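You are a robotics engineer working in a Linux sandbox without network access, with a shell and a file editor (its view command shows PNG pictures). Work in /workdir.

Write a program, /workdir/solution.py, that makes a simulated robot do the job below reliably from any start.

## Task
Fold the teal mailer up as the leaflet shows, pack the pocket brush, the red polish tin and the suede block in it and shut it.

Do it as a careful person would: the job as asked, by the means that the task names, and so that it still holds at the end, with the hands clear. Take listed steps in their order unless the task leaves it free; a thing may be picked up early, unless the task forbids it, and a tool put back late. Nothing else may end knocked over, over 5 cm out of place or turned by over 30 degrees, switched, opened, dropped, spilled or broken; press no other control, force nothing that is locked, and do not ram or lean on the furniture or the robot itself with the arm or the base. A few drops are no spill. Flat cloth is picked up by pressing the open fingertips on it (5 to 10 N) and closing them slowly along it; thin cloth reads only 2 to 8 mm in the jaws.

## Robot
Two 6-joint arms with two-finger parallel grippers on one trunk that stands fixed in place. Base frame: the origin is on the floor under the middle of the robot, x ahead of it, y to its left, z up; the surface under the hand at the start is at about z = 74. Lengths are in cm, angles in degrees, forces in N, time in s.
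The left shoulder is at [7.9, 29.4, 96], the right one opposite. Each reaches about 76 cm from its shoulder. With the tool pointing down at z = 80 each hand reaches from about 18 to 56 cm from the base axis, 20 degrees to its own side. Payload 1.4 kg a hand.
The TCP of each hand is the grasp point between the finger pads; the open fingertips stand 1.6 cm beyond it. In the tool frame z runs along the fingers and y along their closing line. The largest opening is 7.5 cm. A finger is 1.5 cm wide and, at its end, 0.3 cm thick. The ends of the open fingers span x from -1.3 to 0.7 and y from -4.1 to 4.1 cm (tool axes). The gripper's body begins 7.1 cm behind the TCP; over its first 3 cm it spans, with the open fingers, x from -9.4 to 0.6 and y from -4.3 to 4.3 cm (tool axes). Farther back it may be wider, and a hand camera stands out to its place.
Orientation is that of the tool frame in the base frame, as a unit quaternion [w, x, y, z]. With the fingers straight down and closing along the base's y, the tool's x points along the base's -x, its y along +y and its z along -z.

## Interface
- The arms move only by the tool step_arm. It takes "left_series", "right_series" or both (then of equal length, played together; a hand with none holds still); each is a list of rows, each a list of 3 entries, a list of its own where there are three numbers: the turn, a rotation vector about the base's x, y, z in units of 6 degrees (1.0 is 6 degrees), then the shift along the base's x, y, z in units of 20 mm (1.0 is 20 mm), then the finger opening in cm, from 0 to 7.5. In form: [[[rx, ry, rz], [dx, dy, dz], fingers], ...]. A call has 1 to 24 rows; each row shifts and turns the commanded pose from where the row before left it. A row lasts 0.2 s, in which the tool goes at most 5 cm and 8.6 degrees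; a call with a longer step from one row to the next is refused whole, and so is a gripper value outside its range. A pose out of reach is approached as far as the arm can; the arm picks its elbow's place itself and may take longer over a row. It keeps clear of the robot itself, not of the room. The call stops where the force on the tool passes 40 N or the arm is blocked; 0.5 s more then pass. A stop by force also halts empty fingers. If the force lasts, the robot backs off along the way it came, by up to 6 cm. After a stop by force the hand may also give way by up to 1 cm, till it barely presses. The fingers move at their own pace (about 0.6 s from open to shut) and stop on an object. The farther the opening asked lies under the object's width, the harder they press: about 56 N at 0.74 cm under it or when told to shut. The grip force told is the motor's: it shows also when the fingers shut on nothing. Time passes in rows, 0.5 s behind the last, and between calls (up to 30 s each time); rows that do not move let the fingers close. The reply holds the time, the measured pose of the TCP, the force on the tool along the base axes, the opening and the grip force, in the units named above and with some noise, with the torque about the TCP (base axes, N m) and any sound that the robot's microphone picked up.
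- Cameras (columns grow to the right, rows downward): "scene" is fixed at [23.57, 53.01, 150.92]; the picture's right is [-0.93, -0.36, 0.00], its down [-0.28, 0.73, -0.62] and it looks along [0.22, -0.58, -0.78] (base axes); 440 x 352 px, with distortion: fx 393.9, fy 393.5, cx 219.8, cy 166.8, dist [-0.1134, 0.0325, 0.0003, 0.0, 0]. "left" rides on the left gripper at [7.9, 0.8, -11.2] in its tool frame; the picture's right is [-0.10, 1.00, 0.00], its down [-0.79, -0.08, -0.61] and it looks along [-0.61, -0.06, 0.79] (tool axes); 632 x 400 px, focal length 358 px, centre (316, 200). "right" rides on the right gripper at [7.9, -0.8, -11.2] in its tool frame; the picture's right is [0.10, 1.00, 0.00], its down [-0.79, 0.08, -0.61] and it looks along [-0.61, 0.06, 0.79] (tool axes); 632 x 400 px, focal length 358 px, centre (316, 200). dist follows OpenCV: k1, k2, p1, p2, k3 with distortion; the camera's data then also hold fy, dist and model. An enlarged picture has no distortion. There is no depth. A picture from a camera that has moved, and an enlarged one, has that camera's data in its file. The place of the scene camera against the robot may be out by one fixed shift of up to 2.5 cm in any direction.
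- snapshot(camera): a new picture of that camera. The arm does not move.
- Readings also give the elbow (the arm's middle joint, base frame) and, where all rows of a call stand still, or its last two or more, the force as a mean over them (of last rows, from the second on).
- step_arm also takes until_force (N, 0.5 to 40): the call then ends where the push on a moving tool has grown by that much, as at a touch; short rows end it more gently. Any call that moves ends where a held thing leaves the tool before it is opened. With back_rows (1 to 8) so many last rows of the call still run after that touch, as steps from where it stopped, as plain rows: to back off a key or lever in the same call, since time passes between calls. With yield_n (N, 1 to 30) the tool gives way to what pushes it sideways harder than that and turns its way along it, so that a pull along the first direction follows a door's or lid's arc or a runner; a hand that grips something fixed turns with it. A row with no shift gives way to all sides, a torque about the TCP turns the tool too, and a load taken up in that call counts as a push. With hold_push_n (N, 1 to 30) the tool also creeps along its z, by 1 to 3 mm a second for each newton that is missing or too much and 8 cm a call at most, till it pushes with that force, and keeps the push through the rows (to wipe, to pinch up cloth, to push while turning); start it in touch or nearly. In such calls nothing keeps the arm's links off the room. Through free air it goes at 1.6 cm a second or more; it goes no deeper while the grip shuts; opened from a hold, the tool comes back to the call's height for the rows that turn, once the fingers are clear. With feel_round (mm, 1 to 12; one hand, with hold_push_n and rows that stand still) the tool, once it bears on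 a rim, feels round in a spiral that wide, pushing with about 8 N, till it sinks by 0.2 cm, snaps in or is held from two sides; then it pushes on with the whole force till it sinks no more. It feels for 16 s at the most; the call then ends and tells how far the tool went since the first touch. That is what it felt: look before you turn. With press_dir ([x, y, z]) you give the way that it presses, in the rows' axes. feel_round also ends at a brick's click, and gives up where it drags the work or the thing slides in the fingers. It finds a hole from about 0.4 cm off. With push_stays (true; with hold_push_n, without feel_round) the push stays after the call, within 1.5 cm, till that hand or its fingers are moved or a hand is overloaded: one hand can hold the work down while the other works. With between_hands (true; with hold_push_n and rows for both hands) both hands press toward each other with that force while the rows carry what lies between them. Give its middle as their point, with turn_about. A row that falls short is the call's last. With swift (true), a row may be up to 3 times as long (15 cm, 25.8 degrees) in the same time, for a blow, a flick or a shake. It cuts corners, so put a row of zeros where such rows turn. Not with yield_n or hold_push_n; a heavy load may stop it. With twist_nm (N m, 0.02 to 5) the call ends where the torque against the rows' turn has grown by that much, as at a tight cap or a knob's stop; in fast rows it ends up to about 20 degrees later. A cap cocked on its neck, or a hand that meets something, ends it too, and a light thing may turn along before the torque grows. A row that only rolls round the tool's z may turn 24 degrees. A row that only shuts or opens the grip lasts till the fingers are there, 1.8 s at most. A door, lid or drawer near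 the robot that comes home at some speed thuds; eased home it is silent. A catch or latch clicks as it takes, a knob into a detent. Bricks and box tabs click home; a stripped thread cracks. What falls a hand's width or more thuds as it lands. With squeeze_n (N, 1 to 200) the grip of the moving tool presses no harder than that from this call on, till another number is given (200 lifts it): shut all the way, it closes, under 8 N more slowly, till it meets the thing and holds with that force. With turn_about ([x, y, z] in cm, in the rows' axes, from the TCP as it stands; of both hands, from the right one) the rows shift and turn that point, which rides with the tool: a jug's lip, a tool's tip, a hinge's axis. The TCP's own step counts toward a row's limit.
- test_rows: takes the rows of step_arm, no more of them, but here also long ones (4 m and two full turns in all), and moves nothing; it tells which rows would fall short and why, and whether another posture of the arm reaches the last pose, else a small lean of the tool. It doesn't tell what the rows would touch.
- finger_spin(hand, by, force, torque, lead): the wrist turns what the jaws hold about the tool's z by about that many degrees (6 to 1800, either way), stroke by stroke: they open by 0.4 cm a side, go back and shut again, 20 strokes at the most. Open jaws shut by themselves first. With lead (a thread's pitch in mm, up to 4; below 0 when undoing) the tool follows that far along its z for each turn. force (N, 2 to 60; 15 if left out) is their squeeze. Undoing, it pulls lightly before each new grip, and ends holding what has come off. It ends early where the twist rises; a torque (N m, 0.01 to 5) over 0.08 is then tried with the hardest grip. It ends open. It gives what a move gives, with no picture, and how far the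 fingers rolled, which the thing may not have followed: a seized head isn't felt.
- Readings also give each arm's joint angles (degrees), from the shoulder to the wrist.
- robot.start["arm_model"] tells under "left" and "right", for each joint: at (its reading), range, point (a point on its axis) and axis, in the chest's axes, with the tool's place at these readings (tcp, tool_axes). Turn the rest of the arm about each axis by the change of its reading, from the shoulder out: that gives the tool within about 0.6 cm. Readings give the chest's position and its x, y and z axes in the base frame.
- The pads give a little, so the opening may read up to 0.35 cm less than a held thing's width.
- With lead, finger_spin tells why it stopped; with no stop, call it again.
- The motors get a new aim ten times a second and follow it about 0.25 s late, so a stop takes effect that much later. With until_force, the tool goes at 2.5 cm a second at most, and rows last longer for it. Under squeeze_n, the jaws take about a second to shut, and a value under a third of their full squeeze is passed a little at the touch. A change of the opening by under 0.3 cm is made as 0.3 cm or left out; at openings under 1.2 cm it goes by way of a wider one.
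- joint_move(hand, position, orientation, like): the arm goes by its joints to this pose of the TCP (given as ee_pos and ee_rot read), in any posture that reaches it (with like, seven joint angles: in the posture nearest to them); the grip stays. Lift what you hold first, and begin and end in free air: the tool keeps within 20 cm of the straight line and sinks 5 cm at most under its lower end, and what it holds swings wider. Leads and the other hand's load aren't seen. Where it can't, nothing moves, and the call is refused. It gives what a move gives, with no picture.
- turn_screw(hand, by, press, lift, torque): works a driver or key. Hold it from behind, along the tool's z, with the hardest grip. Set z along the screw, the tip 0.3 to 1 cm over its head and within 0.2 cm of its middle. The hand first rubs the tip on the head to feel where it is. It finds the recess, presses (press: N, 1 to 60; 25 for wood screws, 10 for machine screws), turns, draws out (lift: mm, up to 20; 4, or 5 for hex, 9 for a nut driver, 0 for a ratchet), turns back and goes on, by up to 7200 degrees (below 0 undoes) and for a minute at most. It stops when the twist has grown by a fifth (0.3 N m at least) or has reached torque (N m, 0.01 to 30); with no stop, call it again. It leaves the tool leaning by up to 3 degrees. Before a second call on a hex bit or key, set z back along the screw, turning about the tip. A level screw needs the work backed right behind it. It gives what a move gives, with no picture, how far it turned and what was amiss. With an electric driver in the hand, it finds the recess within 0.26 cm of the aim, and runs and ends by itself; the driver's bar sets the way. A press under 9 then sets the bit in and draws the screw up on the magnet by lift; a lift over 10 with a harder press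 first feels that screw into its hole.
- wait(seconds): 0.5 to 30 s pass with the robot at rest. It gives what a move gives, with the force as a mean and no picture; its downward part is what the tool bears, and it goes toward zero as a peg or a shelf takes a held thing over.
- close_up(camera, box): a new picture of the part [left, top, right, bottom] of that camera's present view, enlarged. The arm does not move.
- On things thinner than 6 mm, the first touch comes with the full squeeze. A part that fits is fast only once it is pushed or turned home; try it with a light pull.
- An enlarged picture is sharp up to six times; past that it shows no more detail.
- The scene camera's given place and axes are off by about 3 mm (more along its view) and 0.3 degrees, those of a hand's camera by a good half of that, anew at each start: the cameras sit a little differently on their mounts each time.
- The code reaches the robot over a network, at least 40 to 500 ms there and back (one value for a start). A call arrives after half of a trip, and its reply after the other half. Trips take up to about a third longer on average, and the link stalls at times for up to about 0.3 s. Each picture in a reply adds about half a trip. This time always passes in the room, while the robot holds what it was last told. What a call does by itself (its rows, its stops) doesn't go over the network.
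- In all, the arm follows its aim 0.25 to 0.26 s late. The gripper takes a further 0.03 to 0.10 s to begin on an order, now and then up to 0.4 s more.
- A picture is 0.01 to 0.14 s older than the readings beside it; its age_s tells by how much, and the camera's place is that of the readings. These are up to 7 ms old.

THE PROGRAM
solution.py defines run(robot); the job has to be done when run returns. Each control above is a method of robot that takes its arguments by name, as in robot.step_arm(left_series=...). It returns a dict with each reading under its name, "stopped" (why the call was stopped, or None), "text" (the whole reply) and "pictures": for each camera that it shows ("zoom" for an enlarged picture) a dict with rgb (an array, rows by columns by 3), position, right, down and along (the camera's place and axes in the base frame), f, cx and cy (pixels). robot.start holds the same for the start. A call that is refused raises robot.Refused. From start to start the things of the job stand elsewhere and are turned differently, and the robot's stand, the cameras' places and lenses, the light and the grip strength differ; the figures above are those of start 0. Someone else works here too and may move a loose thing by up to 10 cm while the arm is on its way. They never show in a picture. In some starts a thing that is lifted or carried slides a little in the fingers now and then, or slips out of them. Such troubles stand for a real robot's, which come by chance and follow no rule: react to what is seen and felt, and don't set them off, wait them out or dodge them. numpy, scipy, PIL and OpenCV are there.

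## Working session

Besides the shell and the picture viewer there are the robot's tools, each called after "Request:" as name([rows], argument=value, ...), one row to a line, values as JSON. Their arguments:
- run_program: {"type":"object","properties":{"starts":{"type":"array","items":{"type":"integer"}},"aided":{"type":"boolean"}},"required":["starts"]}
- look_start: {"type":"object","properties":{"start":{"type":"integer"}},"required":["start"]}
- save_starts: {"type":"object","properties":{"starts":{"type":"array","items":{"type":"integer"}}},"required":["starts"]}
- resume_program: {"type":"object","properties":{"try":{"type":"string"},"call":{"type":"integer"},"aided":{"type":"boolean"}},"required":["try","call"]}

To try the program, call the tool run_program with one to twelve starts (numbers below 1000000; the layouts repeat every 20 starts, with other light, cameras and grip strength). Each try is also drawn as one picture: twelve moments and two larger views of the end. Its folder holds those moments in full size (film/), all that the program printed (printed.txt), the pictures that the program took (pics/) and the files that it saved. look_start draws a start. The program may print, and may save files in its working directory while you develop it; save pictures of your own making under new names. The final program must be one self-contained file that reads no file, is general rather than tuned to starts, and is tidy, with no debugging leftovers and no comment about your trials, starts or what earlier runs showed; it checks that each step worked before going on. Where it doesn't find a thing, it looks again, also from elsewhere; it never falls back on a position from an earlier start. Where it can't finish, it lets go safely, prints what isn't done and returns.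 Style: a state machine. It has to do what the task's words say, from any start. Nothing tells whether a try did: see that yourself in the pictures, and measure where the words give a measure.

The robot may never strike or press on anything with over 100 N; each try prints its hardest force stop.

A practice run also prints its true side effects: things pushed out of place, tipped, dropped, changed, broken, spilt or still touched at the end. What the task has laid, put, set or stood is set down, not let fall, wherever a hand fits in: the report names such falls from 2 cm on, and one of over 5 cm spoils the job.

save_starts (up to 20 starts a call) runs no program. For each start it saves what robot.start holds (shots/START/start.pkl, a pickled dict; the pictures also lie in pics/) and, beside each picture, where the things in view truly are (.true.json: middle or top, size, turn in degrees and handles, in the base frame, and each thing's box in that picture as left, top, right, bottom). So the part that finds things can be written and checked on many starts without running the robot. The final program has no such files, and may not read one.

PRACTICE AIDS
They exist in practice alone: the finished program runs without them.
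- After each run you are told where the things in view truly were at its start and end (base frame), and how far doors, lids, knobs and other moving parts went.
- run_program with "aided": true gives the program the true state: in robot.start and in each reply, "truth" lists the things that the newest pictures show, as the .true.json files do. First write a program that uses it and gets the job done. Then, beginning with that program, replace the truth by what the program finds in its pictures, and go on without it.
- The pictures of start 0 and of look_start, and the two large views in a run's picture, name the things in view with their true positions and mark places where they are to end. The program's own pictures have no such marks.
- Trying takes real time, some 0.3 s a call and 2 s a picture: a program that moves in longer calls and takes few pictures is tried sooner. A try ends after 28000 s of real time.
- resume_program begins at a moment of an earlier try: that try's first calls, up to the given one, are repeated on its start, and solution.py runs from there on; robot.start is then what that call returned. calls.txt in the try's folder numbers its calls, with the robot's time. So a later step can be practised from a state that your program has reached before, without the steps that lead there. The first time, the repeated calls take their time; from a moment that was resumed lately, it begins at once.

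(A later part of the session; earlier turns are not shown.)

```bash
cd /workdir; cat dev/skills.py | head -60; echo -------; cat dev/sk2.py; echo -------; cat dev/sk3.py; echo ------; cat dev/x14.py; echo -----; cat dev/x11.py; echo ----; cat dev/b.sh dev/d.sh dev/v.sh dev/k.py
```

```text
def claw(A,h,hinge,out,length,cam,S=12,press=19,top=26,back=.9,tilt=0,share=.3,rows=4):
    hinge=V(*hinge); g=min(7.5,length+back+.7); a=hinge-out*back+(CARD+.6*abs(sin(tilt)))*Z; ax=np.cross(out,Z)
    T=turn(tilt*np.cross(Z,cam))@pointing(-Z,cam); sg=np.sign(T[:,1]@(-out))
    def P(th,g,dz=0): Q=turn(th*ax); return a+Q@out*g/2+dz*Z,Q@T
    h.finger=sg*g/2*share
    A.fly(h,(P(-1.3,g)[0]-8*T[:,2],T,g)); A.go(h,P(-1.3,g,.4),(*P(-1.3,g),g,-press*Z),pace=1.5)
    d=length+back
    w=h.line([A.W(*P(-1.3,d),d-.8,-press*Z)],.1); w+=[w[-1]]*3
    A.body.play({h:w},squeeze_n=S); g1=h.gap
    h.finger=sg*d/2
    A.go(h,*[(*P(th,d-.1),d-1,-press*Z) for th in np.linspace(-1.3,top,rows+1)[1:]],pace=1,squeeze_n=S); A.show('claw d%.2f %.2f %.2f'%(d,g1,h.gap))
    A.go(h,(*P(top,7.5),7.5,-3*Z),(*P(top*.8,7.5,1.5),7.5,0*Z),(P(0,7.5,1.5)[0]-7*T[:,2],T,7.5,0*Z),pace=1.5,squeeze_n=200); A.show('let go'); h.finger=0
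def arc(hinge,out,up,r,t0,t1,T,M,radial=0,extra=0*Z,thick=.45,step=10):
    rad=lambda t: out*cos(t)+up*sin(t); f=lambda v,t: v(t) if callable(v) else v
    return [(V(*hinge)+rad(t)*f(r,t)+thick*rad(t-90),f(T,t),None,f(M,t)/f(r,t)*rad(t+90)-f(radial,t)*rad(t)+extra) for t in np.linspace(t0,t1,1+int(np.ceil(abs(t1-t0)/step)))[1:]]
ramp=lambda x,y: lambda t: np.interp(t,x,y)
def carry(hinge,out,L,c,t0,t1,T,M,radial=0,step=10):
    dl=lambda t: max(0,90-t-np.degrees(np.arctan2(-T(t)[:,2]@out,-T(t)[2,2])))
    return [p for t in np.linspace(t0,t1,1+int(np.ceil(abs(t1-t0)/step)))[1:] for p in arc(hinge,out,Z,L-c*cos(dl(t)),t-1,t,T,M,radial,thick=.4+c*sin(dl(t)))]
TW=lean(-10,48,-X)
def lid_path(t0,t1,M):
    b=ramp([50,110],[10.2,6]); drop=ramp([50,110],[1.8,0]); o=[]
    for t in np.linspace(t0,t1,1+int(np.ceil(abs(t1-t0)/8)))[1:]:
        n=V(-sin(t),0,cos(t)); m=M(t) if callable(M) else M
        o.append((V(4.85+11.5*cos(t)+1.0*(t<90)+1.0*sin(t)*(t>=90),b(t),11.5*sin(t)-drop(t)-.4*min(0,cos(t))),TW,0,m/11.5*n-np.interp(t,[30,70],[.7,0])*Y*(m>0)))
    return o
def lid_up(A):
    L,R=A.L,A.R
    claw(A,R,(-4.85,-4,0),-X,5.16,-Y,tilt=25,top=28)
    hold(A,R,(-8.5,-4,0),lean(0,-25,-Y),press=4); A.show('pedal')
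    z=low(TW)+.1
    A.fly(L,(V(17.4,16,5),TW,0)); A.go(L,((17.4,13,z),),((17.4,10.2,z),),pace=1); A.show('under',L)
    unhold(A,R,4); hold(A,R,(0,-4,0),lean(0,-30,-Y),press=18,g=4)
    for t0,t1 in ((10,40),(40,70),(70,105)):
        A.go(L,*lid_path(t0,t1,13),pace=1.5); A.show(t1,L)
    A.go(L,*lid_path(105,42,0),((14,19,9),)); unhold(A,R); A.show('free'); A.folds={'back':52}
def back_over(A,top=150):
    L,R=A.L,A.R; A.fly(L,(V(14.5,17,8),TW,0)); A.touch=('lid','back','left wing','tuck'); A.go(L,*lid_path(35,40,0))
    for t0,t1 in ((40,105),(105,125),(125,top)):
        A.go(L,*lid_path(t0,t1,ramp([50,100],[0,12])),pace=1.5); A.show(t1,L)
    A.go(L,*lid_path(top,60,0),((11,17,12),),pace=2); A.show('free'); A.touch=(); A.folds['back']=80
TF=lambda t: lean(np.interp(t,[30,90],[-30,-10]),25,Y)
def front_up(A,top=95):
    L,R=A.L,A.R
    hold(A,R,(0,-4,0),lean(0,-30,-Y),press=18,g=4,against=-1*X)
    z=low(TF(0))+.05
    A.fly(L,(V(-13,8,6),TF(0),0)); A.go(L,((-11,6,z+.8),),((-11,6,z),),((-9.9,6,z),None,None,2*X),pace=.8); A.show('at edge',L)
    for t0,t1 in ((12,40),(40,70),(70,top)):
        A.go(L,*carry((-4.85,6,0),-X,5.16,.9,t0,t1,TF,11,radial=ramp([25,60],[3,.5])),pace=.8); A.show(t1,L)
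    A.go(L,*carry((-4.85,6,0),-X,5.16,.9,top,35,TF,0,step=20),((-11,7,3.5),),pace=2); unhold(A,R); A.show('free'); A.folds['front']=50
def front_over(A,top=150):
    L,R=A.L,A.R
    hold(A,R,(0,-14.5,0),lean(0,-20,-Y),press=16,g=7.5,against=-1*X)
    A.touch=('front',); A.find()
    for t0,t1 in ((30,100),(100,130),(130,top)):
        A.go(L,*carry((-4.85,4,0),-X,5.16,1.5,t0,t1,TF,ramp([50,95],[0,11])),pace=.8); A.show(t1,L)
    A.go(L,*carry((-4.85,4,0),-X,5.16,1.5,top,60,TF,0,step=20),((-10,7,6),),pace=1.5); A.show('free'); A.touch=(); A.folds['front']=80
-------
def compliance(h):
    J=h.levers(h.q,h.finger); return J.T@(np.radians(J)/JOINT_STIFFNESS[:,None])
def spat(out,ln,cam): return pointing(-out*sin(ln)-Z*cos(ln),cam)
def sweep(A,h,hinge,out,up,angles,r,T,M,thick=.25,radial=0,step=8,tag='',adapt=.7,lim=(.4,2.2)):
    """tip on an arc; the moment is adapted to the lag after each leg"""
    k=1.; f=lambda v,t: v(t) if callable(v) else v
    for t0,t1 in zip(angles,angles[1:]):
        A.go(h,*arc(hinge,out,up,r,t0,t1,T,lambda t:k*f(M,t),radial,thick=thick,step=step),pace=1.5)
        n=A.M@(out*cos(t1+90)+up*sin(t1+90)); lag=(h.goal[0]-h.pose[0])@n
        A.show('%s%d k%.2f lag%.1f'%(tag,t1,k,lag),h)
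        if f(M,t1): k=np.clip(k+adapt*lag/(n@compliance(h)@n)*f(r,t1)/f(M,t1),*lim)
SPOTS=[(0,0),(0,5),(7.5,0),(7.5,6),(-7.5,3),(-7.5,6.5),(7,10),(-7,10),(0,10.7),(0,16.2),(13,0),(13,6),(15.5,9),(18,4)]
SPOTS=[V(a,b*k,0) for a,b in SPOTS for k in ((1,-1) if b else (1,))]
def presses(A,h,poses):
    card=(A.card()-A.o)@A.M; out=[]
    for p,ro,ln in itertools.product(SPOTS,range(0,360,45),(18,36)):
        if abs(p[0])<4 and abs(p[1])<8: continue
        cam=V(cos(ro),sin(ro),0); T=spat(cam,ln,cam); p=p+(CARD+low(T))*Z; S=[(o+M@p,M@T) for o,M in poses]
        if any(P[0]<29 or unit(shoulder(h.side)-P)@R[:,0]<-.1 for P,R in S): continue
        qs=[h.joints_for(*st,6) for st in S+[(P-7*R[:,2],R) for P,R in (S[0],S[-1])]]
        if any(q is None or joint_room(q)<6 for q in qs): continue
        B=[arm_balls(h,q,0) for q in qs[:len(S)]]
        if min(map(room_to_stand,B))>2 and min(room_between(b,o+card@M.T) for b,(o,M) in zip(B,poses))>.8: out.append((p,T,B,ln,ro))
    return out
def turn_to(A,goal,head,press=16):
    for attempt in range(4):
        tw=wrapped(head-bearing(A.M[:,0])); d=np.r_[goal,74]-A.o; t0=time.time()
        if abs(tw)<5 and np.linalg.norm(d)<1.5: return
        tw=tw*1.1+np.clip(tw,-3,3)
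        for share in (1,.6,.3):
            at=lambda s:(A.o+d*s*share,turn(tw*s*share*Z)@A.M)
            pairs=sorted(itertools.product(*[presses(A,h,[at(s) for s in np.linspace(0,1,4)]) for h in (A.L,A.R)]),key=lambda e:-min(np.linalg.norm(e[0][0]-e[1][0]),24)+(e[0][3]+e[1][3])/12)
            pair=next((e for e in pairs if np.linalg.norm(e[0][0]-e[1][0])>12 and all(room_between(*bb)>3 for bb in zip(e[0][2],e[1][2]))),None)
            if pair: break
        dt=time.time()-t0; park(A,A.R)
        for h,(p,T,*_) in zip((A.L,A.R),pair): h.finger=0; A.fly(h,(p-7*T[:,2],T,0))
        n=int(max(abs(tw)/4,np.linalg.norm(d))*share)+2; W={}
        for h,(p,T,*_) in zip((A.L,A.R),pair): W[h]=h.line([A.W(p+.5*Z,T)],2)
        A.body.play(W)
        for h,(p,T,*_) in zip((A.L,A.R),pair):
            S=[(o+M@p,M@T) for o,M in map(at,np.linspace(0,1,n+1))]; F=[-press*Z+.33*press*(b[0]-a[0])/max(.2,np.linalg.norm(b[0]-a[0])) for a,b in zip(S,S[1:])]
            W[h]=[(h.joints_for(*S[0]),0,-press*k*Z) for k in (.3,.6,1,1)]+[(h.joints_for(*st),0,f) for st,f in zip(S,F[:1]+F)]+[(h.joints_for(*S[-1]),0,-press*k*Z) for k in (1,.5,0)]
        A.body.play(W)
        if DRY[0]: A.o,A.M=at(1)
        A.body.play({h:h.line([(h.goal[0]+Z,None,None,None),(h.goal[0]+Z-6*h.goal[1][:,2],None,None,None)],2) for h in W}); A.find()
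        A.show('%.1fs %s %s turned to %s %.0f'%(dt,share,[(*e[0][:2].tolist(),*e[3:]) for e in pair],A.o[:2],bearing(A.M[:,0])))
def under(A,h,hinge,out,L,T,deep=.9):
    hinge=V(*hinge); p=hinge+out*(L+1.3)
    A.fly(h,(p+2*Z-5*T[:,2],T,0)); A.go(h,(p+1.2*Z,),(p-.05*Z,),pace=1); A.go(h,(hinge+out*(L-deep)-.05*Z,),pace=.6); A.show('under',h)
def see_saw(A,s,top=48):
    L,R=A.H[s],A.H[-s]; T=spat(-X,55,s*Y); H=(4.85,-2.5*s,.1)
    hold(A,L,(7,0,0),spat(X,40,s*Y),press=14)
    under(A,R,(-4.85,-2.5*s,0),-X,5.16,T,deep=.7); A.touch=tuple(PANELS)
    sweep(A,R,H,-X,Z,[0,15,30,top],ramp([0,15],[14.1,13.8]),T,ramp([0,15,30],[4,20,12]),adapt=.4)
    A.go(R,*arc(H,-X,Z,13.9,top,10,T,0,step=15),((-12,-2.5*s,2.5),),pace=2); unhold(A,L); A.show('free'); A.touch=()
def back_wall(A,s,top=141):
    L,R=A.H[s],A.H[-s]; T=spat(X,55,s*Y); Th=spat(-X,58,s*Y)
    park(A,L); A.fly(R,(V(-3.8,0,4)-6*Th[:,2],Th,0)); A.go(R,((-3.3,0,4),),((-3.8,0,.7),),pace=1); A.go(R,((-3.8,0,.45),None,None,-10*Z)); A.show('hold',R)
    A.touch=('lid','back','tuck','left wing','right wing'); A.find()
    A.fly(L,((26,0,3),T,0)); A.go(L,((21.5,0,2),))
    r=ramp([0,50,100],[17,17,10]); H=(4.85,0,.1)
    sweep(A,L,H,X,Z,[10,30,50,75,100,125,top],r,T,ramp([15,40],[0,11]),adapt=.3)
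    A.go(L,*arc(H,X,Z,10,top,55,T,0,step=20),pace=3); unhold(A,R); A.show('free'); A.touch=(); A.folds['back']=73
def front_wall(A,s,top=138):
    L,R=A.H[s],A.H[-s]; T=spat(-X,55,s*Y); H=(-4.85,-2.5*s,.1)
    hold(A,L,(1.5,-s,0),lean(-3,22*s,s*Y),press=15)
    under(A,R,H,-X,5.16,T,deep=.7); A.touch=('front',)
    sweep(A,R,H,-X,Z,[3,25,50,80,110,top],ramp([0,50],[4.3,4.]),T,11)
    A.go(R,*arc(H,-X,Z,4.3,top,60,T,0,step=20),((-10,-2.5*s,6),),pace=2); unhold(A,L); A.show('free'); A.touch=(); A.folds['front']=73
def walls(A,s=-1):
    L,R=A.H[s],A.H[-s]
    turn_to(A,[35.5,-4*s],92*s)
    park(A,L); claw(A,R,(-4.85,-2.5*s,0),-X,5.16,s*Y,tilt=0,top=25); A.find()
    see_saw(A,s); A.find()
    back_wall(A,s); A.find(); front_wall(A,s); A.find()
    park(A,R); swivel(A,L,s,[38,0],0)

def swivel(A,h,s,goal,head):
    T=lean(-6,20*s,s*Y); p=V(-5.6,-3.8*s,2.6); h.finger=0
    A.fly(h,(p-7*T[:,2],T,4.5)); A.go(h,(p,)); A.body.play({h:h.stay(5,0)},squeeze_n=20); A.show('pinched',h)
    tw=wrapped(head-bearing(A.M[:,0])); d=np.r_[goal,74]-A.o
    A.body.play({h:h.line([(A.o+d*k+turn(tw*k*Z)@A.M@p,turn(tw*k*Z)@A.M@T,None,None) for k in np.linspace(0,1,7)[1:]],2,7.5)},squeeze_n=20); A.show('swung',h)
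    if DRY[0]: A.o=np.r_[goal,74.]; A.M=turn(head*Z)
    A.body.play({h:h.stay(3,4)+h.line([(h.goal[0]-7*h.goal[1][:,2],None,4,None)],2)},squeeze_n=200); A.find(); A.show('at %s %.0f'%(A.o[:2],bearing(A.M[:,0])))
def hold_floor(A,s): hold(A,A.H[-s],(0,-4*s,0),spat(-s*Y,28,-s*Y),press=16)
def ear(A,s,wall,top=115):
    h=A.H[s]; e=1 if wall=='back' else -1; w=A.folds[wall]=A.folds[wall] if DRY[0] else A.truth(wall+' wall'); along=V(e*cos(w),0,sin(w)); inward=V(-e*sin(w),0,cos(w))
    T=lean(-20 if e>0 else 0,55*s,-X); lead=1.5 if e>0 else 2.2
    H=V(4.85*e,7.84*s,.08)+2.1*along; p=H+3.4*s*Y-lead*inward; p[2]=max(p[2],.8); A.touch=(wall,part(s,wall+' ear'))
    A.fly(h,(p+4*s*Y+2*Z,T,0)); A.go(h,(p+2*s*Y,),(p,))
    sweep(A,h,H,s*Y,inward,[-10,45,90,top],3.3,T,ramp([0,15,40],[0,5,3]),thick=.55,step=14,adapt=.3)
    A.go(h,*arc(H,s*Y,inward,3.5,top,55,T,0,step=25),(H+7*s*Y+2*inward+2*Z,),pace=2); A.show('free'); A.touch=(); A.folds[part(s,wall+' ear')]=65
def claw(A,h,hinge,out,length,cam,S=9,press=20,top=35,back=.3,tilt=0,share=.3,rows=3):
    hinge=V(*hinge); g=min(7.5,length+back+.7); a=hinge-out*back+(CARD+.6*abs(sin(tilt)))*Z; ax=np.cross(out,Z)
    T=turn(tilt*np.cross(Z,cam))@pointing(-Z,cam); sg=np.sign(T[:,1]@(-out))
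    def P(th,g,dz=0): Q=turn(th*ax); return a+Q@out*g/2+dz*Z,Q@T
    h.finger=sg*g/2*share
    A.fly(h,(P(-1.3,g)[0]-8*T[:,2],T,g)); A.go(h,P(-1.3,g,.4),(*P(-1.3,g),g,-press*Z),pace=1.5)
    d=length+back
    w=h.line([A.W(*P(-1.3,d),d-2,-press*Z)],.1); w+=[w[-1]]*3
    A.body.play({h:w},squeeze_n=S); A.show('claw d%.2f %.2f'%(d,h.gap))
    h.finger=sg*d/2; ths=np.linspace(-1.3,top,rows+1)
    for t0,t1 in zip(ths,ths[1:]):
        A.go(h,*[(*P(th,d-.1),d-2,-press*Z) for th in ((t0+t1)/2,t1)],pace=1,squeeze_n=S); A.show('  %.0f g%.2f'%(t1,h.gap))
    A.go(h,(*P(top,7.5),7.5,-3*Z),(*P(top*.7,7.5,1.5),7.5,0*Z),(P(0,7.5,2)[0]-7*T[:,2],T,7.5,0*Z),pace=1.5,squeeze_n=200); A.show('let go'); h.finger=0
def side_wall(A,s):
    h=A.H[s]; T=spat(s*Y,55,-X); P=lambda b,z,a=0: V(a,b*s,z)
    under(A,h,(0,13.77*s,0),s*Y,5.05,T,deep=.7); A.touch=[n for n in PANELS if SIDE_NAME[s] in n and 'wing' not in n]
    A.go(h,(P(17.6,1.7),None,None,P(-1.5,1.5)),(P(16.8,2.6),None,None,P(-1.5,1.5)),pace=.7); A.show('lifted',h)
    A.go(h,(P(15.6,2.3),None,None,P(-2.5,1.)),(P(14.9,2.2),None,None,P(-2.5,1.5)),pace=.7); A.show('wedged',h)
    sweep(A,h,P(8.08,.1),s*Y,Z,[17,40,70,100],7.1,T,ramp([20,40,70,100],[14,10,10,14]),thick=0,adapt=.4)
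    J=lean(-20,0,-X); k=np.sign(J[:,1]@P(-1,0)); h.finger=0
    tip=lambda b,z,g,T=J,F=P(0,0): (P(b,z,-.7)-k*g/2*T[:,1],T,g,F)
    A.go(h,tip(9.5,7.6,0,lean(-10,35*s,-X)),tip(10.8,8.5,0),tip(10.8,8.5,7.5),pace=1); A.show('jaws',h); h.finger=k*3.75
    for pts in (((8,8.8,P(-2,0)),(5.8,8.2,P(-2,-1))),((4.3,6.2,P(-1,-2)),),((4.5,4,P(0,-2.3)),),((5.1,2.4,P(1,-2)),)):
        A.go(h,*[tip(b,z,7.5,F=F) for b,z,F in pts],pace=1); A.show(str(pts[-1][:2]),h)
    A.zoom((0,8*s,3),9); h.finger=0
    for g in (5,3,1.5,0):
        A.go(h,(P(7.85+g*.13,2.2,-.7),J,g,P(0,-2)),(None,),(None,),squeeze_n=20); A.show('gap %s'%g,h)
    A.zoom((0,8*s,3),9)
    A.go(h,(None,None,3,0*Z),(None,),(None,),squeeze_n=200); A.show('open',h)
    A.go(h,(P(7.85,2.2,-.7)-9*J[:,2],)); A.show('free'); A.touch=()
    A.folds.update({part(s,n):90 for n in ('outer','top','inner','front ear','back ear')})
def ears(A):
    for s in (1,-1):
        A.find(); hold_floor(A,s); ear(A,s,'front'); ear(A,s,'back'); 
        if s==1: unhold(A,A.H[-s]); park(A,A.H[-s])
-------
def ramp3(x,T): return lambda t: turn(turn_between(*T)*np.interp(t,x,[0,1]))@T[0]
def roll(A,s):
    h=A.H[s]; T=spat(s*Y,55,-X); P=lambda b,z,a=0: V(a,b*s,z)
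    under(A,h,(0,13.77*s,0),s*Y,5.05,T,deep=.7); A.touch=[n for n in PANELS if SIDE_NAME[s] in n and 'wing' not in n]
    A.go(h,(P(17.6,1.7),None,None,P(-1.5,1.5)),(P(16.8,2.6),None,None,P(-1.5,1.5)),(P(15.6,2.3),None,None,P(-2.5,1.)),(P(14.9,2.2),None,None,P(-2.5,1.5)),pace=.7); A.show('wedged',h)
    sweep(A,h,P(8.08,.1),s*Y,Z,[17,40,70,100],7.1,T,ramp([20,40,70,100],[14,10,10,14]),thick=0,adapt=.4)
    J=lean(-28,0,-X); k=np.sign(J[:,1]@P(-1,0)); h.finger=0
    tip=lambda b,z,g,T=J,F=P(0,0): (P(b,z,-.3)-k*g/2*T[:,1],T,g,F)
    A.go(h,tip(9.5,7.6,0,lean(-15,35*s,-X)),tip(10.8,8.5,0),tip(10.8,8.5,7.5),pace=1); A.show('jaws',h); h.finger=k*3.75
    for pts in (((8,8.8,P(-2,0)),(5.8,8.2,P(-2,-1))),((4.3,6.2,P(-1,-2)),),((4.5,4,P(0,-2.3)),),((5.1,2.4,P(1,-2)),)):
        A.go(h,*[tip(b,z,7.5,F=F) for b,z,F in pts],pace=1); A.show(str(pts[-1][:2]),h)
    h.finger=0
    A.go(h,(P(8.2,2,-.3),J,5,P(0,-1)),(None,),(P(7.2,1.6,-.3),J,2.6,P(0,0)),(None,),(None,),squeeze_n=10); A.show('gap',h)
    A.folds.update({part(s,n):90 for n in ('outer','top','inner','front ear','back ear')})
def ears_down(A,s,c=.6):
    h=A.H[s]; T=turn(-8*s*Z)@lean(0,47*s,-s*Y); h.finger=0; P=lambda a,z:V(a,7*s,z+.44)
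    A.fly(h,(P(c,9)+3*s*Y,T,7.5)); A.touch=tuple(PANELS); A.go(h,(P(c,6),),(P(c,5.05),None,None,-5*Z),pace=1); A.show('on ears',h); A.zoom((0,8*s,3),9)
    for k in (.33,.66,1):
        A.go(h,*[(P(c*(1-u),np.interp(u,[0,.5,1],[5.05,4.7,4.0])),None,7.5-5.2*u,-(7+9*u)*Z) for u in (k-.22,k-.11,k)],pace=1); A.show('down %.1f'%k,h)
    A.snap('scene'); A.show('walls'); A.zoom((0,0,3),14)
def lock(A,s):
    h=A.H[s]; P=lambda b,z,a=-.3: V(a,b*s,z)
    A.go(h,(P(7.6,2.4),None,1.2),(None,),(P(7.85,2.4),None,0),(None,),(None,),(None,),squeeze_n=8); A.show('squeezed',h)
    A.go(h,(P(7.85,2.),None,0,-6*Z),(P(7.85,1.6),None,0,-10*Z),pace=.3,squeeze_n=8); A.show('dragged',h); A.zoom((0,8*s,3),9)
    A.go(h,(None,None,0,0*Z),(None,None,2.5),(None,),(None,),squeeze_n=200); A.show('open',h)
    A.go(h,(P(7.85,2.2)-9*(A.M.T@h.goal[1])[:,2],)); A.show('free'); A.touch=()
------
def run(robot):
    A=Lab(robot); A.folds.update(front=71,back=62); s=-1; h=A.R
    if DRY[0]: A.o=V(37.3,.4,74); A.M=np.eye(3); park(A,A.R)
    park(A,A.L); claw(A,h,(-3,13.77*s,0),s*Y,5.0,-X,tilt=10)
    ears(A); roll(A,s); unhold(A,A.L); A.show('holder off',h); ears_down(A,-s); lock(A,s); park(A,h); A.zoom((0,0,3),14); unhold(A,A.L); park(A,A.L); A.show('end'); A.zoom((0,0,3),14)
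-----
def run(robot):
    A=Lab(robot); walls(A); A.folds.update(front=70,back=66); ears(A); A.zoom(); side_wall(A,-1); unhold(A,A.L); park(A,A.L,A.R); A.zoom()
----
#!/bin/bash
cd /workdir; (cat dev/src/[a-w]_*.py; python3 - $RES <<'P'
import sys,glob,pickle
a=sys.argv[1:]; print('RESUMED=%r; RES0=%s'%((pickle.load(open(glob.glob('runs/%s_*/told.pkl'%a[0])[0],'rb'))[int(a[1])],a[1]) if a else (None,0)))
P
cat dev/src/x_harness.py dev/skills.py dev/sk2.py dev/sk3.py dev/$1.py; echo "run=safely(run)") > solution.py; python3 -c "import ast;ast.parse(open('solution.py').read())"
#!/bin/bash
cd /workdir; python3 dev/dry.py | awk '{f=0; for(i=1;i<NF;i++) if(($i=="hands"||$i=="stand"||$i=="table"||$i=="card")&&$(i+1)<1.2||$i=="joint"&&$(i+1)<10) f=1; if(f||!/hands/) print}' | tail -${1:-25} | cut -c1-200
#!/bin/bash
# v.sh cols scale : log + montage of last run
cd /workdir; R=$(ls -d runs/* | tail -1); cut -c1-${W:-230} $R/log.txt; P=$(ls $R/pics/*.png | grep -v /000_); [ -n "$P" ] && python3 dev/mont.py view/a.png ${1:-3} ${2:-1} $P; true
import pickle,sys,os
os.chdir('/tmp'); g=globals()
exec(compile(open('/workdir/solution.py').read(),'solution.py','exec'),g); DRY[0]=True; LOG=sys.stdout
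class RB: start=pickle.load(open('/workdir/shots/9/start.pkl','rb')); Refused=Exception
A=Lab(RB); A.o=V(38,0,74); A.M=np.eye(3)
for h in (A.L,A.R): h.errors*=0
```

```bash
cd /workdir; ls runs | tail -12; ls view; ls runs/054_start9 runs/054_start9/pics; cat runs/054_start9/log.txt | cut -c1-200
```

```text
043_start9
044_start9
045_start9
046_start9
047_start9
048_start9
049_start9
050_start9
051_start9
052_start9
053_start9
054_start9
a.png
blank.png
scenes.png
runs/054_start9:
calls.txt
film
film.png
log.txt
pics
printed.txt
solution.py
told.pkl

runs/054_start9/pics:
091_scene.json
091_scene.png
159_zoom.json
159_zoom.png
163_scene.json
163_scene.png
164_zoom.json
164_zoom.png
167_zoom.json
167_zoom.png
171_zoom.json
171_zoom.png
175_zoom.json
175_zoom.png
70 claw d5.30 5.07 | M [ 0. -0.1 0.1] y0 t0 BW=62 FW=71
71  11 g5.03 | M [ 0. -0.1 0.1] y0 t0 BW=62 FW=71 RIW=12
72  23 g5.00 | M [ 0. -0.1 0.1] y0 t0 BW=62 FW=71 RIW=23 RWT=3
73  35 g4.70 | M [ 0. -0.1 0.1] y0 t0 BW=62 FW=71 RIW=37
74 let go | M [ 0. -0.1 0.1] y0 t0 BW=62 FW=71 RIW=13
77 hold |r e[-0.6 -0.2 -0.3] F[ 0  0 -16.] g0.0 | M [0. 0. 0.1] y0 t0 BW=62 FW=71 RIW=13
80 45 k1.00 lag-0.1 |l e[-0.1 -0.2 -0.1] F[-1 1 1.] g0.0 | M [0. 0. 0.1] y0 t0 BW=62 FW=74 LFE=51
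81 90 k0.95 lag-0.2 |l e[-0.2 -0.2 -0.2] F[-0 -1 -1.] g0.0 | M [0. 0. 0.1] y0 t0 BW=62 FW=71 LFE=90
82 115 k0.59 lag-0.1 |l e[-0.2 -0 -0.2] F[ 0 -2 -1.] g0.0 | M [0. 0. 0.1] y0 t0 BW=62 FW=66 LFE=115
83 free | M [0. 0. 0.1] y0 t0 BW=62 FW=66 LFE=57 RIW=13
86 45 k1.00 lag-0.1 |l e[-0.1 -0.1 0.1] F[-0 -1 -1.] g0.0 | M [0. 0. 0.1] y0 t0 BW=66 FW=66 LBE=47 LFE=57
87 90 k0.90 lag-0.2 |l e[-0.2 -0.2 0.1] F[ 0 -1 -1.] g0.0 | M [0. 0. 0.1] y0 t0 BW=65 FW=66 LBE=92 LFE=57
88 115 k0.59 lag0.0 |l e[-0.2 -0 -0.1] F[ 0 -2 -2.] g0.0 | M [0. 0. 0.1] y0 t0 BW=58 FW=66 LBE=113 LFE=57
89 free | M [0. 0. 0.1] y0 t0 BW=58 FW=66 LBE=57
94 hold |l e[-0.4 0.6 -0.1] F[ 0 -2 -20.] g0.0 | M [0. 0. 0.1] y0 t0 BW=58 FW=66 LBE=57 LFE=57
97 45 k1.00 lag-0.1 |r e[ 0.1 -0.1 0.1] F[-0 2 -1.] g0.0 | M [0. 0. 0.1] y0 t0 BW=58 FW=70 LBE=57 LFE=57 RFE=47 RIW=13
98 90 k0.94 lag-0.2 |r e[-0.2 0.2 -0 ] F[ 1 1 -0.] g0.0 | M [0. 0. 0.1] y0 t0 BW=58 FW=70 LBE=57 LFE=57 RFE=86 RIW=13
99 115 k0.67 lag-0.2 |r e[-0.3 0.1 -0.1] F[ 0 1 -0.] g0.0 | M [0. 0. 0.1] y0 t0 BW=58 FW=64 LBE=57 LFE=57 RFE=114 RIW=13
100 free | M [0. 0. 0.1] y0 t0 BW=58 FW=64 LBE=57 LFE=57 RFE=58 RIW=13
103 45 k1.00 lag-0.1 |r e[-0.2 0.1 -0.2] F[ 0 2 -0.] g0.0 | M [0. 0. 0.1] y0 t0 BW=60 FW=64 LBE=57 LFE=57 RBE=47 RFE=58 RIW=13
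104 90 k0.93 lag-0.2 |r e[-0.2 0.2 -0.1] F[ 1 1 -0.] g0.0 | M [0. 0. 0.1] y0 t0 BW=60 FW=64 LBE=57 LFE=57 RBE=88 RFE=58 RIW=13
105 115 k0.62 lag-0.0 |r e[-0.1 -0 -0.2] F[ 1 2 -1.] g0.0 | M [0. 0. 0.1] y0 t0 BW=59 FW=64 LBE=57 LFE=57 RBE=108 RFE=58
106 free | M [0. 0. 0.1] y0 t0 BW=58 FW=64 LBE=57 LFE=57 RBE=54 RIW=13
109 under |r e[0 0.1 0.3] F[1 1 0.] g0.0 | M [0. 0. 0.1] y0 t0 BW=58 FW=64 LBE=57 LFE=57 RBE=54 RFE=58 RIW=14
110 wedged |r e[-0.1 0.7 0.6] F[1 1 2.] g0.0 | M [0. 0. 0.1] y0 t0 BW=58 FW=64 LBE=57 LFE=57 RBE=54 RFE=58 RIW=22 ROW=21 RWT=6
111 40 k1.00 lag-0.3 |r e[-0.1 0.2 0.2] F[0 1 0.] g0.0 | M [0. 0. 0.1] y0 t0 BW=58 FW=64 LBE=57 LFE=57 RBE=54 RFE=58 RIW=21 ROW=39 RWT=6
112 70 k0.81 lag-0.3 |r e[-0.4 0.3 0.1] F[0 0 0.] g0.0 | M [0. 0. 0.1] y0 t0 BW=54 FW=61 LBE=57 LFE=57 RBE=75 RFE=77 RIW=21 ROW=68 RWT=6
113 100 k0.55 lag-0.1 |r e[-0.3 0.1 -0.2] F[ 1 2 -1.] g0.0 | M [0. 0. 0.1] y0 t0 BW=54 FW=61 LBE=57 LFE=57 RBE=98 RFE=100 RIW=22 ROW=95 RWT=7
114 jaws |r e[-0  0.1 -0.1] F[ 2 1 -4.] g7.5 | M [0. 0. 0.1] y0 t0 BW=53 FW=61 LBE=57 LFE=57 RBE=76 RFE=78 RIW=21 ROW=69 RWT=5
115 (5.8, 8.2) |r e[-0  0.5 -0.1] F[ 0 1 -2.] g7.5 | M [0. 0. 0.1] y0 t0 BW=53 FW=61 LBE=57 LFE=57 RBE=99 RFE=101 RIW=33 ROW=96 RWT=12
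116 (4.3, 6.2) |r e[-0.1 0.2 -0.3] F[ 1 1 -3.] g7.5 | M [0. 0. 0.1] y0 t0 BW=54 FW=61 LBE=57 LFE=57 RBE=103 RFE=106 RIW=50 ROW=98 RWT=34
117 (4.5, 4) |r e[0.3 0.5 0.5] F[ 2  2 -10.] g7.5 | M [0. 0. 0.1] y0 t0 BW=53 FW=61 LBE=57 LFE=57 RBE=101 RFE=104 RIW=83 ROW=97 RWT=23
118 (5.1, 2.4) |r e[0.6 0.8 0.8] F[ 4  2 -14.] g7.5 | M [0. 0. 0.1] y0 t0 BW=53 FW=61 LBE=57 LFE=57 RBE=89 RFE=89 RIW=111 ROW=90 RWT=14
119 gap |r e[0.6 1 0.3] F[ 1 -1 -3.] g5.4 | M [0. 0. 0.1] y0 t0 BW=54 FW=61 LBE=57 LFE=57 RBE=86 RFE=87 RIW=92 ROW=85 RWT=24
120 holder off |r e[0.5 1 0.3] F[ 1 -1 -3.] g4.9 | M [ 0. -0.1 0.2] y0 t1 BW=54 FW=61 LBE=57 LFE=57 RBE=87 RFE=87 RIW=103 ROW=86 RWT=14
123 on ears |l e[-0.2 0.1 -0.2] F[ 0 -1 -5.] g7.5 | M [-0.1 -0.7 0.2] y0 t0 BW=55 FW=62 LBE=53 LFE=56 RBE=87 RFE=88 RIW=110 ROW=87 RWT=8
125 down 0.3 |l e[ 0.6 0.5 -0.5] F[ -1 -3 -10.] g5.8 | M [-0.3 -0.9 0.1] y1 t0 BW=55 FW=62 LBE=41 LFE=56 RBE=88 RFE=88 RIW=111 ROW=87 RWT=8
126 down 0.7 |l e[-1.1 1.8 -4.2] F[-1 -1 -4.] g4.1 | M [-0.8 -1.  0.1] y2 t0 FW=62 LBE=23 LFE=52 RBE=88 RFE=89 RIW=118 ROW=89 RWT=13
127 down 1.0 |l e[-0.7 1.8 -3.9] F[-2 -1 -8.] g2.3 | M [-1.1 -1.  0.1] y3 t0 FW=62 LBE=24 LFE=51 RBE=89 RFE=89 RIW=120 ROW=89 RWT=24
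128 walls | M [-1.1 -1.  0.1] y3 t0 FW=62 LBE=24 LFE=51 RBE=89 RFE=89 RIW=119 ROW=89 RWT=26
130 squeezed |r e[-0.1 -0.1 -0.1] F[ 2 1 -2.] g2.5 | M [-1.1 -1.  0.4] y3 t2 FW=62 LBE=24 LFE=51 LOW=2 RBE=90 RFE=89 RIW=120 ROW=90 RWT=35
131 dragged |r e[-0.7 -0.3 -0.8] F[ 1  0 -12.] g2.0 | M [-1.3 -1.  0.1] y2 t0 FW=62 LBE=24 LFE=51 RBE=90 RFE=90 RIW=121 ROW=90 RWT=43
133 open |r e[-0.5 -0.3 -0.8] F[ 1 0 -2.] g2.5 | M [-1.2 -1.1 0.1] y2 t0 FW=62 LBE=24 LFE=51 RBE=90 RFE=90 RIW=122 ROW=90 RWT=39
134 free | M [-1.6 -1.  0.1] y0 t0 FW=62 LBE=28 LFE=51 RFE=66 RIW=73 ROW=50 RWT=22
138 end | M [-1.6 -1.1 0.1] y0 t0 LFE=51 RBE=62 RFE=66 RIW=73 ROW=50 RWT=22
```

View /workdir/start0/pics/000_scene.png

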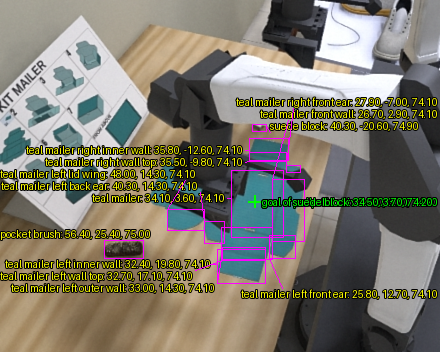

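```bash
cd /workdir; for r in 051 052; do echo "=== $r"; awk '/^def ears\(A\)/{f=1} f' runs/${r}_start9/solution.py | tail -n +5 | cut -c1-260; cut -c1-190 runs/${r}_start9/log.txt | head -40; done
```

```text
=== 051
def run(robot):
    A=Lab(robot); s=-1; h=A.L
    T=spat(-X,55,s*Y); H=(-4.85,-2.5*s,.1)
    for t0,t1,M in ((138,146,35),(146,152,50),(152,158,65),(158,163,80)):
        A.go(h,*arc(H,-X,Z,4.,t0,t1,T,M,0,thick=.25,step=3),pace=1.5); A.show('%d M%d'%(t1,M),h)
    A.zoom((-3,0,1),10)
    A.go(h,*arc(H,-X,Z,4.3,160,70,T,0,step=20),((-10,-2.5*s,6),),pace=2); A.show('free')
run=safely(run)
59 146 M35 |l e[-0.1 -0.2 -0.3] F[ 7 1 -8.] g0.0 | M [0. 0. 0.1] y0 t0 BW=65 FW=148 LFE=-23 RFE=-23
60 152 M50 |l e[-0.2 -0.2 -0.4] F[ 7  0 -12.] g0.0 | M [0. 0. 0.1] y0 t0 BW=65 FW=156 LFE=-47 RFE=-47
61 158 M65 |l e[-0.2 -0.2 -0.6] F[ 7  0 -15.] g0.0 | M [0. 0. 0.1] y0 t0 BW=65 FW=164 LFE=-75 RFE=-75
62 163 M80 |l e[-0.4 -0.1 -0.4] F[ 9  1 -20.] g0.0 | M [0. 0. 0.1] y0 t0 BW=65 FW=165 LFE=-80 RFE=-80
64 free | M [0. 0. 0.1] y0 t0 BW=65 FW=95 LFE=-42 RFE=-42
=== 052
def back_wall(A,s):
    L,R=A.H[s],A.H[-s]; T=spat(X,55,s*Y); Th=spat(-X,58,s*Y)
    park(A,L); A.fly(R,(V(-3.8,0,4)-6*Th[:,2],Th,0)); A.go(R,((-3.3,0,4),),((-3.8,0,.7),),pace=1); A.go(R,((-3.8,0,.45),None,None,-10*Z)); A.show('hold',R)
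    A.touch=('lid','back','tuck','left wing','right wing'); A.find()
    A.fly(L,((26,0,3),T,0)); A.go(L,((21.5,0,2),))
    r=ramp([0,50,75,115],[17,17,12,4.2]); H=(4.85,0,.1)
    sweep(A,L,H,X,Z,[10,30,50,75,95,115,135],r,T,ramp([15,40],[0,11]),adapt=.3)
    A.go(L,(None,None,None,V(-1.5,0,-3.)))
    A.go(R,(None,None,None,0*Z),((-4.5,0,1.5),),(V(-4.5,0,1.5)-14*Th[:,2],)); A.show('holder out',L)
    for t0,t1 in ((135,148),(148,163)):
        A.go(L,*arc(H,X,Z,4.2,t0,t1,T,ramp([135,140,148,160],[12,15,45,80]),ramp([135,148,160],[1.2,4,3]),thick=.25,step=4),pace=1.5); A.show(t1,L)
    A.go(L,*arc(H,X,Z,4.2,163,150,T,0,step=20),*arc(H,X,Z,4.2,150,70,T,0,step=20),((10,0,5),),pace=2); A.show('free'); A.touch=(); A.folds.update({'back':90,'left back ear':-42,'right back ear':-42})
def front_wall(A,s,top=134):
    L,R=A.H[s],A.H[-s]; T=spat(-X,55,s*Y); H=(-4.85,-2.5*s,.1)
    hold(A,L,(1.5,-s,0),lean(-12,22*s,s*Y),press=15)
    under(A,R,H,-X,5.16,T,deep=.7); A.touch=('front',)
    sweep(A,R,H,-X,Z,[3,25,50,80,110,top],ramp([0,50],[4.3,4.]),T,11)
    A.go(R,*arc(H,-X,Z,4.3,top,60,T,0,step=20),((-10,-2.5*s,6),),pace=2); unhold(A,L); A.show('free'); A.touch=(); A.folds['front']=71
def grip_pose(h): return V(-4.85,h.gb*h.side,1.1),lean(0,h.gl*h.side,h.side*Y)
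Hand.gb=5.6; Hand.gl=20
def grip(A,h,b=5.6,ln=20):
    h.gb,h.gl=b,ln; p,T=grip_pose(h); h.finger=0; A.touch=('front',)
    A.fly(h,(p-1.1*X-8*T[:,2],T,6)); A.go(h,(p-1.1*X,)); 
    A.go(h,(p-.7*X,None,4),(p-.3*X,None,2),(p,None,0),(None,),(None,),(None,),squeeze_n=25); A.show('pinched',h); A.folds['front']=90
def press(A,h,F=12): A.go(h,(None,None,None,-F*Z),(None,)); A.show('pressed',h)
def ungrip(A,h):
    p,T=grip_pose(h); A.go(h,(None,None,None,0*Z),(None,None,2),(p-.6*X,None,4),(p-X,None,5.5),(p-X-8*T[:,2],),squeeze_n=200); A.show('ungripped')
def swivel(A,h,goal,head):
    p,T=grip_pose(h); tw=wrapped(head-bearing(A.M[:,0])); d=np.r_[goal,74]-A.o
    A.body.play({h:h.line([(A.o+d*k+turn(tw*k*Z)@A.M@p,turn(tw*k*Z)@A.M@T,None,None) for k in np.linspace(0,1,7)[1:]],2,7.5)}); A.show('swung',h)
    if DRY[0]: A.o=np.r_[goal,74.]; A.M=turn(head*Z)
    A.find(); A.show('at %s %.0f'%(A.o[:2],bearing(A.M[:,0])))
def ear(A,s,wall,top=125):
    h=A.H[s]; e=1 if wall=='back' else -1; w=90; along=V(e*cos(w),0,sin(w)); inward=V(-e*sin(w),0,cos(w))
    T=lean(-15 if e>0 else -10,55*s,-X); t0=-65 if e>0 else -10
    H=V(4.85*e,7.84*s,.08)+2.1*along; p=H+3.4*s*Y-2.2*inward if e<0 else H+3.3*(s*Y*cos(t0)+inward*sin(t0))+.6*X; A.touch=(wall,part(s,wall+' ear'))
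    A.fly(h,(p+5*s*Y+2*Z,T,0)); A.go(h,(p+2*s*Y,),(p,))
    sweep(A,h,H,s*Y,inward,[t0,0,45,90,top] if e>0 else [t0,45,90,top],3.3,T,ramp([t0+10,t0+25,40],[0,4,3]),thick=.55,step=14,adapt=.3)
    A.go(h,*arc(H,s*Y,inward,3.5,top,55,T,0,step=25),(H+7*s*Y+2*inward+2*Z,),pace=2); A.show('free'); A.touch=(); A.folds[part(s,wall+' ear')]=65
def side_wall(A,s):
    h=A.H[s]; o=A.H[-s]; T=spat(s*Y,55,-X); P=lambda b,z,a=-1.5: V(a,b*s,z); F=lambda b,z: V(0,b*s,z)
    A.touch=[n for n in PANELS if SIDE_NAME[s] in n and 'wing' not in n]+['front']
    A.fly(h,(P(21,2)-5*T[:,2],T,0)); A.go(h,(P(20.5,1.5),),(P(20.2,.3),),pace=1.5)
    p,G=grip_pose(o); A.go(o,(None,None,None,0*Z),(p+1.0*Z,turn(2.5*s*X)@G),(None,),pace=1); A.show('box lifted',o); A.zoom((0,14*s,1),8)
    A.go(h,(P(17.9,.3),),(P(17.6,1.7),),pace=1); A.show('under',h)
    A.go(o,(p,G),(None,None,None,-12*Z),pace=1); A.show('box down',o)
    A.go(h,(P(16.8,2.6),None,None,F(-1.5,1.5)),pace=.7); A.show('lifted',h)
    A.go(h,(P(15.6,2.3),None,None,F(-2.5,1.)),(P(14.9,2.2),None,None,F(-2.5,1.5)),pace=.7); A.show('wedged',h)
    sweep(A,h,P(8.08,.1),s*Y,Z,[17,40,70,100],7.1,T,ramp([20,40,70,100],[14,10,10,14]),thick=0,adapt=.4)
    J=lean(-28,0,-X); k=np.sign(J[:,1]@F(-1,0)); h.finger=0
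    tip=lambda b,z,g,T=J,F=0*Z: (P(b,z,-.7)-k*g/2*T[:,1],T,g,F)
    A.go(h,tip(9.5,7.6,0,lean(-20,35*s,-X)),tip(10.8,8.5,0),tip(10.8,8.5,7.5),pace=1); A.show('jaws',h); h.finger=k*3.75
    for pts in (((8,8.8,F(-2,0)),(5.8,8.2,F(-2,-1))),((4.3,6.2,F(-1,-2)),),((4.5,4,F(0,-2.3)),),((5.1,2.4,F(1,-2)),)):
        A.go(h,*[tip(b,z,7.5,F=f) for b,z,f in pts],pace=1); A.show(str(pts[-1][:2]),h)
    h.finger=0
    for g in (5,3,1.5,0):
        A.go(h,(P(7.85+g*.13,2.2,-.7),J,g,F(0,-2)),(None,),(None,),squeeze_n=20); A.show('gap %s'%g,h)
    A.go(h,(None,),(None,),(None,)); A.show('wait',h); A.zoom((0,8*s,3),9)
    A.go(h,(None,None,3,0*Z),(None,),(None,),squeeze_n=200); A.show('open',h)
    A.go(h,(P(7.85,2.2,-.7)-9*J[:,2],)); A.show('free'); A.touch=()
    A.folds.update({part(s,n):90 for n in ('outer','top','inner','front ear','back ear')})
def run(robot):
    A=Lab(robot); s=-1; L,R=A.H[s],A.H[-s]
    if DRY[0]: A.o=V(35.5,3,74); A.M=turn(-88*Z); park(A,L,R)
    back_wall(A,s); A.find(); front_wall(A,s); A.find()
    park(A,R); grip(A,L,3.5,12); swivel(A,L,[38,0],0); press(A,L)
    ear(A,-s,'front'); ear(A,-s,'back'); park(A,R); ungrip(A,L); park(A,L); A.find(); A.zoom()
    grip(A,R); A.find(); press(A,R); ear(A,s,'front'); ear(A,s,'back')
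    side_wall(A,s); park(A,L); ungrip(A,R); park(A,R); A.show('end'); A.zoom()
run=safely(run)
36 hold |l e[-0 -0.2 -0.2] F[-1 0 -9.] g0.0 | M [-0.2 0.  0.1] y0 t0 BW=15 FW=12
39 30 k1.00 lag-0.1 |r e[-0.1 -0.1 0 ] F[-1 -0 1.] g0.0 | M [0. 0. 0.1] y0 t0 BW=28 FW=12 L=5
40 50 k0.90 lag0.0 |r e[-0 0 -0.] F[-2 0 -0.] g0.0 | M [0. 0. 0.1] y0 t0 BW=43 FW=12 L=10 TF=2
41 75 k0.92 lag-0.1 |r e[-0.1 -0.1 -0 ] F[-2 1 -1.] g0.0 | M [0. 0. 0.1] y0 t0 BW=66 FW=12 L=16
42 95 k0.81 lag0.1 |r e[ 0.1 -0.2 -0.1] F[-4 1 -1.] g0.0 | M [0. 0. 0.1] y0 t0 BW=89 FW=12 L=11
43 115 k0.88 lag-0.0 |r e[ 0 -0.1 -0.1] F[-4 1 -2.] g0.0 | M [0. 0. 0.1] y0 t0 BW=111 FW=12 L=6
44 135 k0.86 lag-0.1 |r e[-0 -0.2 -0.1] F[-3 1 -2.] g0.0 | M [0. 0. 0.1] y0 t0 BW=132 FW=12 L=6
46 holder out |r e[-0 -0.1 -0.3] F[-3 1 -3.] g0.0 | M [0. 0. 0.1] y0 t0 BW=133 FW=12 L=6
47 148 |r e[ 0.4 -0.2 -0.7] F[ -5  1 -11.] g0.0 | M [-0.1 0.  0.1] y0 t0 BW=146 FW=12 LBE=-6 L=6 RBE=-6
48 163 |r e[ 0.4 -0.2 -0.3] F[ -6  1 -20.] g0.0 | M [-0.4 0.1 0.1] y0 t0 BW=152 FW=12 LBE=-20 L=6 RBE=-20
49 free | M [-1.8 -0.3 0.1] y1 t0 BW=87 FW=12 LBE=-10 L=6 RBE=-10
52 hold |r e[ 0.1 -0.4 -0.4] F[ 0  1 -18.] g0.0 | M [-4.3 1.  0.1] y-7 t0 BW=118 FW=12 LBE=-10 L=8 RBE=-10
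55 under |l e[-0  0.1 0.5] F[ 3 0 -3.] g0.0 | M [-4.1 0.9 0.6] y-8 t6 BW=117 FW=6 LBE=-10 L=8 RBE=-10
56 25 k1.00 lag-0.9 |l e[ 0.5 -0  0.8] F[ 1 -0 0.] g0.0 | M [-4.5 0.9 0.4] y-9 t4 BW=116 FW=7 LBE=-10 L=8 RBE=-10
57 50 k0.46 lag-0.6 |l e[ 0.5 -0.2 0.4] F[-0 -0 -0.] g0.0 | M [-4.5 0.9 0.4] y-9 t4 BW=116 FW=7 LBE=-10 L=8 RBE=-10
58 80 k0.40 lag-0.6 |l e[ 0.5 -0.2 0.2] F[-1 -1 -0.] g0.0 | M [-4.5 0.9 0.4] y-9 t4 BW=116 FW=7 LBE=-10 L=8 RBE=-10
NOTE 28 {'left hand out of reach, approached as far as the arm can': 'row 4 (row 4: the arm would meet the other arm; short by 0.9 cm and 1.0 degrees)'}
solution.py", line 595, in sweep
    A.go(h,*arc(hinge,out,up,r,t0,t1,T,lambda t:k*f(M,t),radial,thick=thick,step=step),pace=1.5)
    ~~~~^^^^^^^^^^^^^^^^^^^^^^^^^^^^^^^^^^^^^^^^^^^^^^^^^^^^^^^^^^^^^^^^^^^^^^^^^^^^^^^^^^^^^^^^
  File "solution.py", line 438, in go
    def go(s,h,*stops,pace=2.,**kw): return s.body.play({h:h.line([s.W(*t) for t in stops],pace)},**kw)
                                            ~~~~~~~~~~~^^^^^^^^^^^^^^^^^^^^^^^^^^^^^^^^^^^^^^^^^^^^^^^^
  File "solution.py", line 466, in play
    if r and 'meet' in r: raise Setback(r)
                          ^^^^^^^^^^^^^^^^
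<run_path>.Setback: row 4 (row 4: the arm would meet the other arm; short by 0.9 cm and 1.0 degrees)
```

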